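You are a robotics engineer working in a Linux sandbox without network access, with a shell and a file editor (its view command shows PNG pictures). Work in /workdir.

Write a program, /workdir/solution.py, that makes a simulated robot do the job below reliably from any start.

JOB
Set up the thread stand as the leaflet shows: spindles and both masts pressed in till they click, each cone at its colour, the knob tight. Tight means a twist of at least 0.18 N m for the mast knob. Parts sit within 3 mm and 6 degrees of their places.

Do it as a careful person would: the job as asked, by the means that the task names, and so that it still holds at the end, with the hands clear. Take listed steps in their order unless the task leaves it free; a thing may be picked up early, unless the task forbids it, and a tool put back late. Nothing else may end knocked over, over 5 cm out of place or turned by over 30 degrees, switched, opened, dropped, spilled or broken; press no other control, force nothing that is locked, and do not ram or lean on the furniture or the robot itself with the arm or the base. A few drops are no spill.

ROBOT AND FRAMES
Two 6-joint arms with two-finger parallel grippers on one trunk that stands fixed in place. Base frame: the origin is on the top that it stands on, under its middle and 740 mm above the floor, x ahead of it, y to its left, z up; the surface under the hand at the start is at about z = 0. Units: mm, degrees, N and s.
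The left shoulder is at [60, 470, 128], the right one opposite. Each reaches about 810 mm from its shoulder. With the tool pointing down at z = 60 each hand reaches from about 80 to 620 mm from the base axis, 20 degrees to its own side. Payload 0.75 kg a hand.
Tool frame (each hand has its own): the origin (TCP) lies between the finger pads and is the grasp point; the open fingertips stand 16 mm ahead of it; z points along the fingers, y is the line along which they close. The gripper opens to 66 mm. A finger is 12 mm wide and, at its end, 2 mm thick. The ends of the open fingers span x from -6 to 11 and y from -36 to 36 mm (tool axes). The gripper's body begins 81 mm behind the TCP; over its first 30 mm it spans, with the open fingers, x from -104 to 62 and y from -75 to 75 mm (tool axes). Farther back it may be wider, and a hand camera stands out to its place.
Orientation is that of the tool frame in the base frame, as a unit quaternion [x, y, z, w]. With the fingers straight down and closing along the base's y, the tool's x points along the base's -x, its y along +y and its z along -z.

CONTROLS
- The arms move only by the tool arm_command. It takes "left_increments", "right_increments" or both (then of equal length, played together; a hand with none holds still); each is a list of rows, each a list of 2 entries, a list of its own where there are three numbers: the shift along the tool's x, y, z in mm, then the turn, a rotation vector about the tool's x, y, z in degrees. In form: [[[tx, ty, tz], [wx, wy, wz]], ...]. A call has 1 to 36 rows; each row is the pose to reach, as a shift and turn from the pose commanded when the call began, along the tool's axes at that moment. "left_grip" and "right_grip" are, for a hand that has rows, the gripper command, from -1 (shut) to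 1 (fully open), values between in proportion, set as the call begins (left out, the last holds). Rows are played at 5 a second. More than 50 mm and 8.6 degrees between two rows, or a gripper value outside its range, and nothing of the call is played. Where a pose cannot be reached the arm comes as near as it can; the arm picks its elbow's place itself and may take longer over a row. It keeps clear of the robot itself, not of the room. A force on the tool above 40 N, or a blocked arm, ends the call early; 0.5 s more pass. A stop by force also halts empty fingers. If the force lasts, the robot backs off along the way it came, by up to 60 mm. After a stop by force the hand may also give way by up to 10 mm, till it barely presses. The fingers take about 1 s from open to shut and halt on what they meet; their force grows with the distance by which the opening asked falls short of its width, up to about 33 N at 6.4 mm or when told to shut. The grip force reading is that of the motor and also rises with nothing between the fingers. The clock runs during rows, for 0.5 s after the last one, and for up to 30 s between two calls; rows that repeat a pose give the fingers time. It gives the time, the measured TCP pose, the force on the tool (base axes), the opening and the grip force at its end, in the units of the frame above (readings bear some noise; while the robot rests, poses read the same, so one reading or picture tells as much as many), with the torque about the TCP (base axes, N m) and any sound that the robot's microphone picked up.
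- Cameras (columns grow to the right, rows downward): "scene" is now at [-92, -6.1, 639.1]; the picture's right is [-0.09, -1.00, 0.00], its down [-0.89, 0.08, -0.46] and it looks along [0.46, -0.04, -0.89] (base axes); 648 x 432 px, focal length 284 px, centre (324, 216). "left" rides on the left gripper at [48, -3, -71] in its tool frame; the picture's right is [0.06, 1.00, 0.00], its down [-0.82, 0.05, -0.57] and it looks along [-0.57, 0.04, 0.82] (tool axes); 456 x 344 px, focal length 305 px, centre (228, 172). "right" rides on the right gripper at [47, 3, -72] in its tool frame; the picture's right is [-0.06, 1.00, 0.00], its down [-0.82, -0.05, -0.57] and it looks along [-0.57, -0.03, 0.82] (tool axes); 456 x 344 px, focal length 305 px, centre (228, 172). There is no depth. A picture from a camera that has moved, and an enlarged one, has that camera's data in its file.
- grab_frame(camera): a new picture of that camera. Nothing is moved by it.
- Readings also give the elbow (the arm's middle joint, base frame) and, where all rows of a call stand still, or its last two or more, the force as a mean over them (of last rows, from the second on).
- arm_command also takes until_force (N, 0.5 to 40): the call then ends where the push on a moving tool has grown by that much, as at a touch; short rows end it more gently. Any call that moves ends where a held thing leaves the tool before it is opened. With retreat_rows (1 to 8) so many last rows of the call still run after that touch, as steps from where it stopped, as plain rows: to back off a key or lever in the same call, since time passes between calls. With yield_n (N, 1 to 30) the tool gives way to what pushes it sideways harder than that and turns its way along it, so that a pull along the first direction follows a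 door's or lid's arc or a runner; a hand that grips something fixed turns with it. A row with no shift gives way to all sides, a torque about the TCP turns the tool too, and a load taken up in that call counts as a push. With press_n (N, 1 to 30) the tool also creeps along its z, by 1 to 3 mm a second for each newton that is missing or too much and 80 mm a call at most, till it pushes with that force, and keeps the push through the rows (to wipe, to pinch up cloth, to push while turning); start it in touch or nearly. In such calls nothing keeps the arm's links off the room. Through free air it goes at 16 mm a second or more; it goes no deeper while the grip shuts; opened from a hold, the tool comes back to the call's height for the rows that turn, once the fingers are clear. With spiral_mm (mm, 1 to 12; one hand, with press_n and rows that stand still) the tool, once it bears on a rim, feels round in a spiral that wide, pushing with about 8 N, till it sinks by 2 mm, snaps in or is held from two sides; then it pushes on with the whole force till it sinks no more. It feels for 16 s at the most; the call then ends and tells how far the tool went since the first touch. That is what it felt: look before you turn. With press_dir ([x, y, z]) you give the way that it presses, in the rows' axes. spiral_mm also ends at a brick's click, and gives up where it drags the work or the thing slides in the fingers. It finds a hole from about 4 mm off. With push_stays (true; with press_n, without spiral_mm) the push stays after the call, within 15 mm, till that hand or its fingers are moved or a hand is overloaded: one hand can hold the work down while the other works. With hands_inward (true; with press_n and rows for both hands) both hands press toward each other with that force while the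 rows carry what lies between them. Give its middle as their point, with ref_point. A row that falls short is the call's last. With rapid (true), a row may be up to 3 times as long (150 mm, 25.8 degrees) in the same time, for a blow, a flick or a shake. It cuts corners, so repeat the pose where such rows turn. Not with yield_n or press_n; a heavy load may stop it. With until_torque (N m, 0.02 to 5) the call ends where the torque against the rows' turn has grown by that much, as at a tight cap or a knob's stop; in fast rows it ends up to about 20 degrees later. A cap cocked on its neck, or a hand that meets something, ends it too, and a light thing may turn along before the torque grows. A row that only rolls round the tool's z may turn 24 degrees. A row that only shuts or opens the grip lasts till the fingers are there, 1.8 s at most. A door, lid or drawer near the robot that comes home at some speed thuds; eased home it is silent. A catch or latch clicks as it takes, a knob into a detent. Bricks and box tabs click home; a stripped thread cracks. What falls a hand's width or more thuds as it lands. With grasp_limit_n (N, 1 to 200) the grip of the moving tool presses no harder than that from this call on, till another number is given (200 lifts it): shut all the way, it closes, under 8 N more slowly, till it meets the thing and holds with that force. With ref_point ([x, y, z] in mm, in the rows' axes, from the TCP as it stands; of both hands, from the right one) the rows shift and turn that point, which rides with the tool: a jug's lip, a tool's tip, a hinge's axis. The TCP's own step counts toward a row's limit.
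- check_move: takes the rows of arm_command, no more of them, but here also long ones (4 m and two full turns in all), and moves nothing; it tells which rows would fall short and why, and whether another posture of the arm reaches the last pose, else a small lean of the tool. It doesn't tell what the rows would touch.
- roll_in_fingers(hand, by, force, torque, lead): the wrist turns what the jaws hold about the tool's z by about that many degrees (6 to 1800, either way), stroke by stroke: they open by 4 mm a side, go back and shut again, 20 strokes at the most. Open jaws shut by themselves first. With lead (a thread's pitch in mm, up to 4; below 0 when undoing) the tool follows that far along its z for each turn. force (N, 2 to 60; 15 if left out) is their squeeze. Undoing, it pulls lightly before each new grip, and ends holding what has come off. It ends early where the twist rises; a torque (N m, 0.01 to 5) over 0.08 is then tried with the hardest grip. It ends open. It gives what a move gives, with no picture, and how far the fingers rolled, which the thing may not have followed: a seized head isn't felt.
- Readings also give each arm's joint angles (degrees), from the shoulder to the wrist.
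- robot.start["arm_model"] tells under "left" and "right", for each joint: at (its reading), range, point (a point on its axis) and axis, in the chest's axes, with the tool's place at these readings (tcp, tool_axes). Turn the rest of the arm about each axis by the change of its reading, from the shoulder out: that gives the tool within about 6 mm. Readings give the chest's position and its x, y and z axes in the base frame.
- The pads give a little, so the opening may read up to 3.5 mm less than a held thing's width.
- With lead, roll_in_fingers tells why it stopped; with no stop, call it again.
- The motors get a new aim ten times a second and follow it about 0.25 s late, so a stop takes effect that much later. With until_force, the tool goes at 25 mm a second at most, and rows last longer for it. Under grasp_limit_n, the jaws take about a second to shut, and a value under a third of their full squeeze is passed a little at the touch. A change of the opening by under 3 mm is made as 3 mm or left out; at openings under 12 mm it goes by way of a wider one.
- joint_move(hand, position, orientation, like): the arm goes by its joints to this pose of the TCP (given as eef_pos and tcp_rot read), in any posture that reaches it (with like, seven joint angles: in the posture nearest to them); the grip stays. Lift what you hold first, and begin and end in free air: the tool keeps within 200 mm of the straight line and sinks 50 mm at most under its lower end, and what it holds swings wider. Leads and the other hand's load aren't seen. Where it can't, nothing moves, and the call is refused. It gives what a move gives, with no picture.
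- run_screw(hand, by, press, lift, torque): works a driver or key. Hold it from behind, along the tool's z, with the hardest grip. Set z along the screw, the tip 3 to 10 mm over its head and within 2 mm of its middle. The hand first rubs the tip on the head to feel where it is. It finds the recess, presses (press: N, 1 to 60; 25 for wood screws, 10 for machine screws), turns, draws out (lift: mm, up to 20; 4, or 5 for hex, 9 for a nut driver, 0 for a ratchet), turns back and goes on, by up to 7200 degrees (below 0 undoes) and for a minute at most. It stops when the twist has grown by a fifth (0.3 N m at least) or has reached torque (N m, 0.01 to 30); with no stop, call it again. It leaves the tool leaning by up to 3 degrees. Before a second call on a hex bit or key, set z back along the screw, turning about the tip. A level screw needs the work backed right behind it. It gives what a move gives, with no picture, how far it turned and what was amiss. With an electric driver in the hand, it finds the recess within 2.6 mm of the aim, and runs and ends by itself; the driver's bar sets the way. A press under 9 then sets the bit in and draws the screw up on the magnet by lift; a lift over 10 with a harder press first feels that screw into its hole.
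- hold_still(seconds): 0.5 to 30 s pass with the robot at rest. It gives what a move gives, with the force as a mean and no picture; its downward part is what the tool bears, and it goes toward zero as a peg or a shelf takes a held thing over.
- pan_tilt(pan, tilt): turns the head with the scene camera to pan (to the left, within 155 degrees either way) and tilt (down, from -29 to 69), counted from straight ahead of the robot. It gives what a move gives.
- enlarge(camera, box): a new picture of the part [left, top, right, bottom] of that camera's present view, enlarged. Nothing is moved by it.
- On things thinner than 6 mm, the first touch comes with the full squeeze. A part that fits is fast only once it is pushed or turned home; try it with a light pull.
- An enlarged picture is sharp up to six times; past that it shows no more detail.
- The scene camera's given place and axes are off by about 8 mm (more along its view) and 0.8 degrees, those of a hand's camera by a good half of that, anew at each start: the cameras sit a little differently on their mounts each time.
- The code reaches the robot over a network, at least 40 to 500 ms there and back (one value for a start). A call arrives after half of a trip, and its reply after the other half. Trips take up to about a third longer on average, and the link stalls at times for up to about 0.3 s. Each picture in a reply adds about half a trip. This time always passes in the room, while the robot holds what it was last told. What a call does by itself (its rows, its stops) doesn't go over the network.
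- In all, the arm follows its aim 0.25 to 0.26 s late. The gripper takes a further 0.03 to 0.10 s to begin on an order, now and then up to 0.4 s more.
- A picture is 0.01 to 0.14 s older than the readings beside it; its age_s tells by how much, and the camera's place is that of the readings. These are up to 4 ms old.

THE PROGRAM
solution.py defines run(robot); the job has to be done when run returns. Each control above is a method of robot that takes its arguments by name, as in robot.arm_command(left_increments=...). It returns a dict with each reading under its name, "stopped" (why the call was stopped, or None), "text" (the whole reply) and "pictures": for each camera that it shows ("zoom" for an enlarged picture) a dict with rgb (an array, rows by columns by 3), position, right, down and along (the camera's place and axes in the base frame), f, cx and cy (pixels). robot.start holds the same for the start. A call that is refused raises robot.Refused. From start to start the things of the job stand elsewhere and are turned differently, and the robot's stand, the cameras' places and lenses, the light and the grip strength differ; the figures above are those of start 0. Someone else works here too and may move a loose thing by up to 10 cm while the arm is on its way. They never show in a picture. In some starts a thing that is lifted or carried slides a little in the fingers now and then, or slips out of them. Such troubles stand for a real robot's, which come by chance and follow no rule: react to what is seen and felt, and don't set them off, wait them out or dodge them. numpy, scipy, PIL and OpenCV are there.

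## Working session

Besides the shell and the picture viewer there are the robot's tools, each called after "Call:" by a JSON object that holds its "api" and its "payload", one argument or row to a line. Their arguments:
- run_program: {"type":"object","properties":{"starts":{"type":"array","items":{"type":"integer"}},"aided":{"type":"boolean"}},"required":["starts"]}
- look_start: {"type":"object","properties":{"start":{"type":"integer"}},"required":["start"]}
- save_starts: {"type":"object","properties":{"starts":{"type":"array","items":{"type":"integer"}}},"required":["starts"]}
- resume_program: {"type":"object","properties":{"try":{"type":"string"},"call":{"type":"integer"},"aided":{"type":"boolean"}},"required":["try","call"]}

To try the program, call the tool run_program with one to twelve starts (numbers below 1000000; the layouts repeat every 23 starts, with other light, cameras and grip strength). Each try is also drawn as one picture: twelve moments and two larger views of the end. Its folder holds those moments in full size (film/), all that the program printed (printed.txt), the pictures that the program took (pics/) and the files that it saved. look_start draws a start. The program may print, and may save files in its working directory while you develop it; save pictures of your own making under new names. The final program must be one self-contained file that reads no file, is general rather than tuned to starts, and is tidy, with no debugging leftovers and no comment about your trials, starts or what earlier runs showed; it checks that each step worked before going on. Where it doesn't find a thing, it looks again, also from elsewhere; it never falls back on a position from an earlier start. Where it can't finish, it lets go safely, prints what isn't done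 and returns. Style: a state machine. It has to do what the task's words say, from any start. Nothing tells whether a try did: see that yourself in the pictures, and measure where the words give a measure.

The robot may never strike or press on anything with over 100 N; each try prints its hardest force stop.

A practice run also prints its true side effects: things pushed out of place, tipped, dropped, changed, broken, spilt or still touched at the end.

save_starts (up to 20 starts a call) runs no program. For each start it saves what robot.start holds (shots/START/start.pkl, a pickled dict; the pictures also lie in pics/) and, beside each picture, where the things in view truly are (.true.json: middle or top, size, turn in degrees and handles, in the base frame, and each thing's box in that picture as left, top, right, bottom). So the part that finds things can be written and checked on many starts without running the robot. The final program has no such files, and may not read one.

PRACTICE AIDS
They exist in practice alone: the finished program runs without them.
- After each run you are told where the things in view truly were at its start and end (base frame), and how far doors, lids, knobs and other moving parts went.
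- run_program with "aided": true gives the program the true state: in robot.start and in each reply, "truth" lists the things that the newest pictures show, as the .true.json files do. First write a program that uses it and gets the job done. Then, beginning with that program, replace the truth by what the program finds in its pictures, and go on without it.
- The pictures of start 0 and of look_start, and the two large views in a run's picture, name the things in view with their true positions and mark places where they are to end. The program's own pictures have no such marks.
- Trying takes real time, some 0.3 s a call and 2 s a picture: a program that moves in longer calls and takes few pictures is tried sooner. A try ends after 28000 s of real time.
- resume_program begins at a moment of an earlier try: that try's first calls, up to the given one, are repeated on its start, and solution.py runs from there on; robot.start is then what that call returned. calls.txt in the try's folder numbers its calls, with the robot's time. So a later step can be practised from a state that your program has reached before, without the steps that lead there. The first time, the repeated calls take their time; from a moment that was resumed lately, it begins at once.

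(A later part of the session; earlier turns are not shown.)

```bash
cd /workdir && ls && wc -l src/*.py
```

```text
build.py
cal.pkl
cal2.pkl
dm.py
ed.py
exp
geo.py
h0.txt
h9.txt
mk_set.py
mont.py
mounts.pkl
off.py
ov.py
pics
pnp.pkl
pnp2.pkl
runs
sets
shots
sim_a.txt
sim_b.txt
sl.py
solution.py
src
src_bak7
src_bak8
src_bak9
start0
t1.py
t2.py
t_base.py
t_cal.py
t_cal2.py
t_chg.py
t_chk.py
t_chk2.py
t_chk3.py
t_chk4.py
t_chk5.py
t_chk6.py
t_col.py
t_cone.py
t_edge.py
t_fall.py
t_fall2.py
t_fin.py
t_free.py
t_fric.py
t_geo.py
t_geo2.py
t_grip.py
t_held.py
t_hit.py
t_hunt.py
t_kin.py
t_list.py
t_near.py
t_ov.py
t_plan.py
t_res.py
t_route.py
t_sight.py
t_sim.py
t_sur.py
t_top.py
t_tr.py
t_tr2.py
t_tr3.py
t_tr4.py
t_tr5.py
t_tr6.py
t_up.py
t_upq.py
t_wall.py
t_why.py
t_wr.py
t_z.py
tl.py
u1.txt
view
worlds.pkl
worlds_old.pkl
   192 src/a_core.py
   303 src/b_fit.py
   242 src/c_shapes.py
    81 src/d_rig.py
   225 src/e_arm.py
   340 src/f_world.py
   546 src/g_plan.py
   504 src/h_job.py
    37 src/i_dev.py
    15 src/kin0.py
    77 src/v0.py
    39 src/xlib.py
  2601 total
```

```bash
cd /workdir && cat src/g_plan.py
```

```text
# ---------------------------------------------------------------- planning hand moves

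WALL_ROOM = 85.0                   # the upper arm's corner keeps this far from a wall
SHOULDER_ROOM = 116.0               # the controller keeps the hand this far from its shoulder
PARK = {"left": tool_down((330, 440, 300), -10 * DEG), "right": tool_down((300, -450, 290), 10 * DEG)}
CRUISE = 135.0                      # long ways are taken at a height that clears any loose part
HEADINGS = np.arange(24) * 15 * DEG
TILTS = np.array([0, 10, 20, -15, 30, -30, 40, -40, 50]) * DEG


def clearance(hand, T, opening, obstacles, load=None):
    """How near the arm comes to anything with its tool at T; far below zero if it cannot be there."""
    q = inverse(hand, T)
    if joint_margin(q) < 0:
        return -100.0
    corner, elbow, wrist, _ = links(hand, q)
    if obstacles.wall_distance[cells(corner)] < WALL_ROOM:
        return -100.0
    points = apply(T, hand_points(round(opening)))
    if load is not None:
        points = np.vstack([points, apply(T, load)])
    forearm = obstacles.clearance(np.linspace(elbow, wrist, 10), 90) - 38
    rail = apply(T, skin(RAIL))
    shoulder = (norm(rail[:, :2] - SHOULDER[hand][:2]) + np.maximum(rail[:, 2] - 200, 0)).min() - SHOULDER_ROOM
    table = min(3 * points[:, 2].min() + 4, points[:len(PALM), 2].min() + 1)
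    return min(obstacles.clearance(points), forearm, shoulder, table)


def strain(hand, T):
    """A cost for joints near the ends of their ranges."""
    room = joint_room(inverse(hand, T)) / DEG
    return float(np.sum(np.maximum(1 - room / (20, 10, 30, 40, 20, 50, 12), 0) ** 2 * (1, 1, 3, 1, 1, 1, 2)))


def find_route(hand, A, B, opening, obstacles, load=None, margin=16.0):
    """Poses to pass through from A to B that keep clear of everything; a load stays upright."""
    ends = [(T, clearance(hand, T, opening, obstacles, load)) for T in (A, B)]

    def needed(T):
        return min(margin, *[start - 1.5 + 0.15 * norm(T[:3, 3] - end[:3, 3]) for end, start in ends])

    def passable(P, Q):
        poses = between(P, Q, np.linspace(0, 1, int(effort(P, Q) / 16) + 2))
        joints = [inverse(hand, T) for T in poses]
        if any(q is None for q in joints) or np.abs(np.diff(joints, axis=0)).max() > 25 * DEG:
            return False
        order = np.argsort(np.arange(len(poses)) * 0.618 % 1)[::-1]
        return all(clearance(hand, poses[i], opening, obstacles, load) >= needed(poses[i]) for i in order)

    def ways_up(T):
        ways = [shifted(T, UP * rise) for rise in (20, 45, 80, 130, 190)]
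        return [T] + list(itertools.takewhile(lambda P: passable(T, P), ways))

    def cost(ends):
        lowest = [apply(T, [TIPS] if load is None else load)[:, 2].min() for T in ends]
        return length([A, *ends, B]) + min(gap(A, B), 300) / 100 * np.maximum(CRUISE - np.array(lowest), 0).sum()

    starts, goals = ways_up(A), ways_up(B)
    for P, Q in sorted(itertools.product(starts, goals), key=cost):
        if passable(P, Q):
            return [P] * (P is not A) + [Q] + [B] * (Q is not B)
    random = np.random.default_rng(0)
    trees = [[[A, P] for P in starts[-2:]], [[B, Q] for Q in goals[-2:]]]
    for attempt in range(400):
        middle = between(A, B, [random.uniform()])[0]
        scatter = min(40 + 2 * attempt, 160)
        R = rot_z(random.uniform(-np.pi, np.pi) * min(0.2 + attempt / 40, 1)) @ middle[:3, :3]
        if load is None and attempt % 2:
            R = tool_down((0, 0, 0), heading_of(pose(R=R)))[:3, :3]
        via = pose([*(middle[:2, 3] + random.normal(0, scatter, 2)), random.uniform(150, 370)], R)
        if clearance(hand, via, opening, obstacles, load) < margin:
            continue
        joined = []
        for tree in trees:
            nearest = sorted(tree, key=lambda way: length(way + [via]))[:4]
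            joined.append(next((way for way in nearest if passable(way[-1], via)), None))
            if joined[-1]:
                tree.append(joined[-1] + [via])
        if all(joined):
            return joined[0][1:] + [via] + joined[1][::-1]
    raise Setback(f"the {hand} hand found no clear way")


def length(poses):
    return sum(effort(P, Q) for P, Q in zip(poses, poses[1:]))


def holding(kind, spin, tilt):
    """The tool's pose in a part's frame when it holds the part."""
    T = tool_down((0, 0, 0), spin, tilt)
    return shifted(T, UP * kind.grip - apply(T, PAD))


def grasp(P, kind, spin, tilt):
    """The tool's pose on a part at P, drawn back as far as the fingertips need to clear the table."""
    T = P @ holding(kind, spin, tilt)
    lowest = apply(T, finger_points(0, 1, back=16))[:, 2].min()
    return backed(T, max(1 - lowest, 0) / max(-T[2, 2], 0.5))


def wide_for(kind):
    return min(kind.width + 20, 64)


def backed(T, by):
    """The tool drawn back along its own axis."""
    return T @ pose((0, 0, -by))


def stand_off(kind):
    """How far the hand stays back from a part to look at it."""
    return kind.height - kind.grip + 28


def best_spin(hand, kind, P, tilt, rise, obstacles, extra=None):
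    """The best way round to hold a part at P, open, back off and be higher by rise; (cost, spin)."""
    best = (np.inf, None)
    if norm(P[:2, 3] - SHOULDER[hand][:2]) > 605 + 200 * abs(np.sin(tilt)):
        return best
    for spin in np.arange(kind.sides) * 2 * np.pi / kind.sides if kind.sides else HEADINGS:
        T = P @ holding(kind, spin, tilt)
        if abs(T[2, 1]) > 0.15 or T[2, 2] > -0.4:
            continue
        T = grasp(P, kind, spin, tilt)
        poses = [T, backed(T, stand_off(kind)), shifted(T, UP * rise)]
        if min(joint_margin(inverse(hand, S)) for S in poses) < 2 * DEG:
            continue
        cost = max(strain(hand, S) for S in poses) + obstacles.dislike(T) + (extra(T) if extra else 0)
        if cost < best[0]:
            room = min(clearance(hand, S, wide_for(kind), obstacles) for S in poses)
            cost += max(1 - room / 20, 0) ** 2 * 3 if room > 4 else np.inf
            best = min(best, (cost, spin), key=lambda b: b[0])
    return best


@dataclass
class Carry:
    """One hand takes a thing and sets it down at goal: on the stand at seat, in the rack, or on the table."""

    thing: Thing
    goal: np.ndarray
    seat: float
    hand: str
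    tilt: float
    cost: float = 0.0
    pick_tilt: float = 0.0
    pick_spin: float = 0.0
    place_spin: float = 0.0
    slot: tuple = None
    tries: int = 0

    def depth(self):
        """How far the part sinks into its place."""
        kind = self.thing.kind
        return RACK.height - self.slot[2] if self.slot else 0 if self.seat is None else kind.entry - kind.seat

    def rise_at_pick(self):
        return 35 if self.thing.pose[2, 3] > 2 else 20

    def rise_at_goal(self):
        """How far above its place the part waits for a last look."""
        return self.depth() + (24 if self.goal[2, 3] < 100 else 14)

    def plan_placing(self, obstacles):
        cost, self.place_spin = best_spin(self.hand, self.thing.kind, self.goal, self.tilt, self.rise_at_goal(), obstacles)
        self.cost += cost
        return cost < np.inf


def tilts_for(thing, goal):
    """How the hand may be tilted on a part as it sets it down and as it takes it: (tilt, cost, tilt).

    The table leaves room to turn a fallen part by little over a right angle; it drops the rest of the way.
    """
    if is_upright(thing.pose):
        low, high = thing.kind.tilts
        return [(tilt, (tilt / (30 * DEG)) ** 2, tilt) for tilt in TILTS if low - 1e-6 < tilt < high + 1e-6]
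    before, after = lean_of(thing.pose), lean_of(goal)
    mean, rest = (before + after) / 2, max(before - after - 94 * DEG, 0) / 2
    return [(side * (mean + more - rest), (more / (25 * DEG)) ** 2, side * (mean + more + rest))
            for more in np.array([0, 4, -4, 8, -8, 20, -20, 35, -35]) * DEG for side in (1, -1)]


def plan_carry(thing, goal, seat, obstacles):
    """The best way for one hand to carry a thing to goal; None if there is none."""
    kind, best = thing.kind, None
    for tilts, hand in itertools.product(tilts_for(thing, goal), HANDS):
        carry = Carry(thing, goal, seat, hand, *tilts)
        plan_picking = functools.partial(best_spin, hand, kind, thing.pose, carry.pick_tilt, carry.rise_at_pick(), obstacles)
        if (best and best.cost < carry.cost) or not (is_upright(thing.pose) or plan_picking()[0] < np.inf):
            continue
        if not carry.plan_placing(obstacles):
            continue
        roll = inverse(hand, grasp(goal, kind, carry.place_spin, carry.tilt))[5]
        cost, carry.pick_spin = plan_picking(lambda T: 0.05 * abs(inverse(hand, T)[5] - roll))
        carry.cost += cost
        if carry.cost < (best.cost if best else np.inf):
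            best = carry
    return best


def plan_press(point, obstacles, preferred):
    """The best hand and tool pose to press straight down on a point with the fingertips."""
    options = []
    for hand, tilt, heading in itertools.product(HANDS, TILTS[:3], HEADINGS):
        T = tool_down((0, 0, 0), heading, tilt)
        T = shifted(T, point - apply(T, TIPS))
        above = shifted(T, UP * 14)
        if joint_margin(inverse(hand, above)) > 2 * DEG and joint_margin(inverse(hand, T)) > 2 * DEG:
            out = T[:2, 3] - SHOULDER[hand][:2]
            askew = abs(wrap(heading - np.arctan2(out[1], out[0])))
            cost = strain(hand, above) + (tilt / (20 * DEG)) ** 2 + 0.2 * askew + (hand != preferred)
            cost += obstacles.dislike(T)
            options.append((cost, hand, T))
    for _, hand, T in sorted(options, key=lambda option: option[0]):
        if clearance(hand, T, 20, obstacles) > 7:
            return hand, T
    raise Setback("no hand can press there")


def plan_inspection(thing, obstacles):
    """Hands and tool poses from which to look at a part, the best first and no two alike."""
    options, chosen = [], []
    for hand, tilt, heading in itertools.product(HANDS, TILTS[:7], HEADINGS[::2]):
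        T = backed(thing.pose @ holding(thing.kind, heading, tilt), stand_off(thing.kind))
        if joint_margin(inverse(hand, T)) > 2 * DEG:
            options.append((strain(hand, T) + (tilt / (20 * DEG)) ** 2, hand, T))
    for _, hand, T in sorted(options, key=lambda option: option[0]):
        if len(chosen) < 2 and all(effort(T, S) > 200 for _, S in chosen) and clearance(hand, T, 66, obstacles) > 12:
            chosen.append((hand, T))
    return chosen


def plan_looks(hand, targets, obstacles, count, margin, distances=(210, 330)):
    """Tool poses, as unlike each other as may be, from which the hand's camera sees the targets."""
    random, options = np.random.default_rng(1), []
    for _ in range(400):
        T = tool_down((0, 0, 0), random.uniform(-np.pi, np.pi), random.uniform(-20, 35) * DEG)
        sight = np.array([48, 0, -71]) + np.array([-0.42, 0, 0.91]) * random.uniform(*distances)
        T = shifted(T, targets[random.integers(len(targets))] - apply(T, sight))
        q = inverse(hand, T)
        if joint_margin(q) > 10 * DEG and abs(q[5]) < 125 * DEG and clearance(hand, T, 66, obstacles) > margin:
            options.append((q, T))
    if not options:
        return []
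    joints = np.array([q for q, _ in options]) * (2, 1, 1, 1, 1, 0.5)
    chosen = [norm(joints - joints.mean(0)).argmin()]
    while len(chosen) < min(count, len(options)):
        chosen.append(np.min([norm(joints - joints[i]) for i in chosen], 0).argmax())
    return [options[i][1] for i in chosen[:1] + sorted(chosen[1:], key=lambda i: joints[i, 5])]


# ---------------------------------------------------------------- planning the job

def seats_for(kind):
    return list(SEATS.values()) if kind in ORDER[:3] else [0.0]


def seated(kind, base, seat):
    return base @ pose((seat, 0, kind.seat))


def obstacles_when(world, thing, base):
    """The obstacles there will be when it is this part's turn, with the base at this pose."""
    turn_of = ORDER.index(thing.kind)
    fitted = [Thing(kind, seated(kind, base, seat)) for kind in ORDER[:turn_of] for seat in seats_for(kind)]
    fitted += [Thing(t.kind, seated(t.kind, base, t.seat)) for t in world.fitted if t.kind is thing.kind]
    waiting = [t for t in world.racked() + world.loose if ORDER.index(t.kind) >= turn_of and not t.same(thing)]
    return fitted + [Thing(BASE, base), world.rack], waiting


def can_be_fitted(world, thing, at, base):
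    """Whether one hand will be able to take a part from at straight to its place."""
    stand, waiting = obstacles_when(world, thing, base)
    seat = max(free_seats(world, thing), key=lambda x: norm(apply(base, (x, 0, 0)) - SHOULDER["right"]))
    obstacles = Obstacles(stand + waiting, world.wall_distance)
    carry = plan_carry(Thing(thing.kind, at), seated(thing.kind, base, seat), seat, obstacles)
    return carry is not None and carry.cost < 5


def spots_for(world, thing, keep_out):
    """Poses on the bare table with room for a part all round."""
    blocked = ~(world.bare | footprint(thing.pose, thing.kind.solids, 30))
    blocked = distance_to(distance_to(~blocked) > 5) <= 5
    blocked |= keep_out | (world.wall_distance < 40) | (GRID[..., 0] < 10) | (np.abs(GRID[..., 1]) > 540)
    for other in [MOUNTS] + world.things():
        if not other.same(thing):
            blocked |= footprint(other.pose, other.kind.solids, 8)
    room = distance_to(blocked)
    _, _, half_x, half_y, radius = thing.kind.solids[0][:5]
    points = GRID[::5, ::5].reshape(-1, 2)
    spine = np.linspace(-half_x, half_x, 21)[:, None] if thing.kind is BAR else np.zeros((1, 1))
    for yaw in np.arange(0, 180, 15) * DEG if thing.kind.sides else (0.0,):
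        spare = room[cells(points[:, None] + spine * rot_z(yaw)[:2, 0])].min(1) - 1.3 * half_y - radius
        for point, extra in zip(points[spare > 10], spare[spare > 10]):
            yield flat(*point, yaw), extra


def plan_set_aside(world, thing, base, keep_out, only_useful=False):
    """A carry to a spot on the table from which the part can be fitted when its turn comes."""
    seat = SEATS[thing.colour] if thing.kind is CONE else 0.0
    stand = Thing(BASE, base)
    takers = [hand for hand in HANDS if norm(apply(base, (seat, 0, 0))[:2] - SHOULDER[hand][:2]) < 590] or HANDS
    givers = [hand for hand in HANDS if norm(thing.pose[:2, 3] - SHOULDER[hand][:2]) < 660] or HANDS

    def cost(spot):
        T, spare = spot
        reach = {hand: norm(T[:2, 3] - SHOULDER[hand][:2]) for hand in HANDS}
        far = sum(min(max(reach[hand] - 500, 280 - reach[hand], 0) for hand in hands) for hands in (givers, takers))
        return (far / 40 + max(35 - spare, 0) / 12 + gap(T, thing.pose) / 400
                + max(elbow_room(thing.kind) + 15 - distance_from_row(stand.pose, T), 0) / 8)

    obstacles, spots, fallback = world.obstacles(thing), sorted(spots_for(world, thing, keep_out), key=cost), None
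    for T in unlike([T for T, _ in spots], 40):
        carry = plan_carry(thing, T, None, obstacles)
        if carry and carry.cost < (5 if is_upright(thing.pose) else 8):
            if can_be_fitted(world, thing, T, base):
                return carry
            fallback = fallback or carry
    if not fallback and not is_upright(thing.pose):
        return plan_turning(thing, unlike([T for T, spare in spots if spare > thing.kind.height / 2 + 5], 10), obstacles)
    return None if only_useful else fallback


def unlike(poses, count):
    """The first few poses, leaving out those that are much like one before."""
    chosen = []
    for T in poses:
        if len(chosen) < count and all(gap(T, S) + 100 * abs(wrap(yaw_of(T) - yaw_of(S), np.pi)) > 35 for S in chosen):
            chosen.append(T)
    return chosen


def plan_turning(thing, spots, obstacles):
    """A carry that lays a fallen part on its side in such a way that a hand can stand it up."""
    options = []
    for T in spots:
        for yaw in HEADINGS[::3]:
            goal = flat(*T[:2, 3], yaw) @ thing.kind.lying
            first = plan_carry(thing, goal, None, obstacles)
            second = first and plan_carry(Thing(thing.kind, goal), T, None, obstacles)
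            options += [(first.cost + 2 * second.cost, first)] if second else []
        if len(options) > 4:
            break
    return min(options, key=lambda option: option[0], default=(0, None))[1]


def plan_putting_down(world, carry):
    """A carry that gets the part in hand back into the rack or onto the table."""
    thing = carry.thing
    slots = [slot for slot in RACK_SLOTS if slot[0] is thing.kind and slot not in world.slots]
    goals = [(world.rack.pose @ pose((x, 0, z)), (kind, x, z)) for kind, x, z in slots]
    spots = sorted(spots_for(world, thing, False), key=lambda s: gap(s[0], thing.pose) + 8 * max(35 - s[1], 0))
    goals += [(T if is_upright(carry.goal) else T @ thing.kind.lying, None) for T, _ in spots[:400:8]]
    obstacles = world.obstacles()
    for goal, slot in goals:
        down = Carry(thing, goal, None, carry.hand, carry.tilt, slot=slot)
        if down.plan_placing(obstacles):
            return down
    raise Setback(f"there is no room to put the {thing} down")


def distance_from_row(base, T):
    return outside(block(145, 0, 0, 0), apply(inv(base), T[:3, 3]))


def elbow_room(kind):
    """How far a loose part has to be from the row of seats for the hand to get at it."""
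    return {BAR: 100, KNOB: 90, CONE: 85}.get(kind, 75)


# ---------------------------------------------------------------- planning where the base goes

GYRATION = 170.0    # how the base's friction resists turning, against sliding
DETOURS = [(1, 0), (1, -25 * DEG), (1, 25 * DEG), (0.5, 0), (0.6, -50 * DEG), (0.6, 50 * DEG)]


def pulled(base, seat, to, steps):
    """The poses that the base passes through when the seat at one end is pulled straight to a point."""
    poses = [base]
    step = (to - apply(base, (seat, 0, 0))[:2]) / steps
    for _ in range(steps):
        lever = poses[-1][:2, 1] * seat / GYRATION
        slide = np.linalg.solve(np.eye(2) + np.outer(lever, lever), step)
        poses.append(flat(*(poses[-1][:2, 3] + slide), yaw_of(poses[-1]) + lever @ slide / GYRATION))
    return poses


@dataclass
class Pull:
    """A hand grips an end seat of the base, its fingers one behind the other, and slides it."""

    hand: str
    grip: np.ndarray    # the tool's pose in the base's frame
    poses: list         # the base's poses on the way


def plan_pull(base, seat, to, obstacles):
    way = to - apply(base, (seat, 0, 0))[:2]
    poses = pulled(base, seat, to, int(norm(way) / 12) + 1)
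    if min(obstacles.fixed.clearance(apply(B, skin(BASE.solids[0]))) for B in poses[1:]) < obstacles.gap:
        return None
    options = []
    for hand, side, tilt in itertools.product(HANDS, (-1, 1), (0, 15 * DEG)):
        T = tool_down((0, 0, 0), np.arctan2(way[1], way[0]) + side * np.pi / 2 - yaw_of(poses[len(poses) // 2]), tilt)
        grip = shifted(T, (seat, 0, SEAT_TOP - 0.5) - apply(T, PAD))
        tools = [backed(poses[0] @ grip, 45), poses[0] @ grip, poses[-1] @ grip, backed(poses[-1] @ grip, 30)]
        if min(joint_margin(inverse(hand, S)) for S in tools) > 6 * DEG:
            options.append((max(strain(hand, S) for S in tools) + 4 * tilt, hand, grip))
    for _, hand, grip in sorted(options, key=lambda option: option[0]):
        if min(clearance(hand, B @ grip, 66, obstacles.tall) for B in poses[::-2] + poses[:1]) > 8:
            return Pull(hand, grip, poses)
    return None


def workable(base, slack=0.0):
    """Whether the right hand can turn the knob and reach every seat with the base here."""
    reach = norm(apply(base, [(x, 0, 0) for x in (0, -145, 145)])[:, :2] - SHOULDER["right"][:2])
    return (reach[0] < 444 + slack and reach[1:].max() < 582 + slack and norm(base[:2, 3]) > 195 - slack
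            and apply(base, skin(BASE.solids[0], 200.0))[:, 0].min() > 10 - slack)


def plan_pulls(base, goal, obstacles):
    """Pulls at the two ends in turn that bring the base near goal; None if they don't."""
    pulls = []
    for _ in range(6):
        errors = {seat: apply(goal, (seat, 0, 0))[:2] - apply(base, (seat, 0, 0))[:2] for seat in (-145.0, 145.0)}
        if max(map(norm, errors.values())) < 25 and workable(base, 6):
            return pulls
        pull = None
        for seat, (share, veer) in itertools.product(sorted(errors, key=lambda x: -norm(errors[x])), DETOURS):
            way = rot_z(veer)[:2, :2] @ errors[seat]
            way *= share * min(1, 130 / (abs(way @ base[:2, 1]) + 1), 200 / (norm(way) + 1))
            if not pull and norm(way) > (8 if (share, veer) == DETOURS[0] else 35):
                pull = plan_pull(base, seat, apply(base, (seat, 0, 0))[:2] + way, obstacles)
        if not pull:
            return None
        pulls.append(pull)
        base = pull.poses[-1]
    return None


class Move:
    """A plan to bring the base to goal: the pulls, and the loose parts that are in the way."""

    def __init__(self, world, goal):
        self.goal, self.cost = goal, np.inf
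        self.fixed = Obstacles([world.rack], world.wall_distance)
        self.tall = Obstacles([world.rack, *world.racked()], world.wall_distance)
        self.gap = min(14, self.fixed.clearance(apply(world.base.pose, skin(BASE.solids[0]))) - 2)
        self.pulls = plan_pulls(world.base.pose, goal, self)
        if self.pulls is None:
            return
        self.poses = [B for pull in self.pulls for B in pull.poses[1:]]
        self.end = self.poses[-1] if self.poses else world.base.pose
        self.in_the_way = [t for t in world.loose if self.is_hindered_by(t, world)]
        self.cost = (sum(0.4 + length(pull.poses) / 400 for pull in self.pulls) + len(self.in_the_way)
                     + working_cost(self.end[None])[0])

    def is_hindered_by(self, thing, world):
        if not self.pulls:
            return False
        points = apply(thing.pose, skin(thing.kind.solids[0]))
        nearest = [outside(BASE.solids[0], apply(inv(B), points)).min() for B in [world.base.pose] + self.poses]
        if min(nearest[1:]) < min(15, nearest[0] - 2) or distance_from_row(self.end, thing.pose) < elbow_room(thing.kind):
            return True
        alone = Obstacles([thing], world.wall_distance)
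        return thing.kind.height > 50 and any(
            clearance(pull.hand, B @ pull.grip, 66, alone) < 8 for pull in self.pulls for B in pull.poses[::2])

    def swept(self):
        return np.any([footprint(B, BASE.solids[:1], 12) for B in self.poses], 0)


def working_cost(bases):
    """For each pose of the base, a cost for the long reaches and hand-overs that it needs."""
    seats = bases[:, None, :2, 3] + np.array(list(SEATS.values()))[:, None] * bases[:, None, :2, 0]
    left, right = (norm(seats - SHOULDER[hand][:2]) for hand in HANDS)
    near_pole = np.maximum(170 - norm(seats).min(1), 0) / 50
    return np.clip((left - 540) / 110, 0, 1).sum(1) * 0.7 + (np.maximum(right - 530, 0) / 70).sum(1) + near_pole


def plan_move(world):
    """The cheapest Move to a pose where the arms can do the whole job."""
    now = world.base.pose
    goals = np.array([flat(*(SHOULDER["right"][:2] + reach * rot_z(bearing)[:2, 0]), yaw_of(now) + turned)
                      for reach in (440, 425, 410) for bearing in np.arange(40, 82, 2) * DEG
                      for turned in np.arange(-70, 71, 5) * DEG])
    goals = goals[[workable(goal) for goal in goals]]

    def nearest(thing):
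        points = apply(thing.pose, skin(thing.kind.solids[0], 20.0))
        return outside(BASE.solids[0], (points - goals[:, None, :3, 3]) @ goals[:, :3, :3]).min(1)
    ends = np.array([(-145, 0, 0, 1), (145, 0, 0, 1)]).T
    costs = working_cost(goals) + norm(((goals - now) @ ends).transpose(0, 2, 1)).sum(1) / 250
    costs += sum(nearest(thing) < 20 for thing in world.loose)
    costs[(nearest(world.rack) < 20) | (nearest(MOUNTS) < 20)] = np.inf
    moves = []
    for i in np.argsort(costs)[:np.isfinite(costs).sum()]:
        move = Move(world, goals[i])
        moves += [move] if move.pulls is not None else []
        if len(moves) == 40:
            break
    if not moves:
        raise Setback("there is no way to slide the base within reach")
    return min(moves, key=lambda move: move.cost)


# ---------------------------------------------------------------- what to do next

def due(world):
    """The kind of part that the leaflet has next; None once all are fitted."""
    return next((kind for kind in ORDER if sum(t.kind is kind for t in world.fitted) < len(seats_for(kind))), None)


def free_seats(world, thing):
    taken = [t.seat for t in world.fitted if t.kind is thing.kind]
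    seats = [SEATS[thing.colour]] if thing.kind is CONE else seats_for(thing.kind)
    return [seat for seat in seats if seat not in taken]


def plan_fitting(world, things):
    """A carry that fits one of these parts, or else stands it where it can be fitted from, or clears its surroundings."""
    base, options = world.base.pose, []
    for thing in things:
        shoulder = SHOULDER["left" if thing.pose[1, 3] > 100 else "right"]
        reach, seat = max((norm((apply(base, (x, 0, 0)) - shoulder)[:2]), x) for x in free_seats(world, thing))
        rank = (not thing.is_astray(), -round(reach), thing.slot[1] if thing.slot else gap(thing.pose, base))
        options.append((rank, seat, thing))
    for limit, (_, seat, thing) in itertools.product((5, np.inf), sorted(options, key=lambda option: option[0])):
        if is_upright(thing.pose):
            carry = plan_carry(thing, seated(thing.kind, base, seat), seat, world.obstacles(thing))
            if carry and carry.cost < limit:
                return carry
        only_useful = limit < np.inf and is_upright(thing.pose)
        if thing.slot is None and (carry := plan_set_aside(world, thing, base, False, only_useful)):
            return carry
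    for thing in things:
        around = footprint(thing.pose, thing.kind.solids, 100)
        for other in sorted(world.loose, key=lambda t: gap(t.pose, thing.pose)):
            if other is not thing and (around & footprint(other.pose, other.kind.solids, 0)).any():
                if carry := plan_set_aside(world, other, base, around):
                    return carry
    raise Setback(f"no hand can get the {things[0]} to its place")
```

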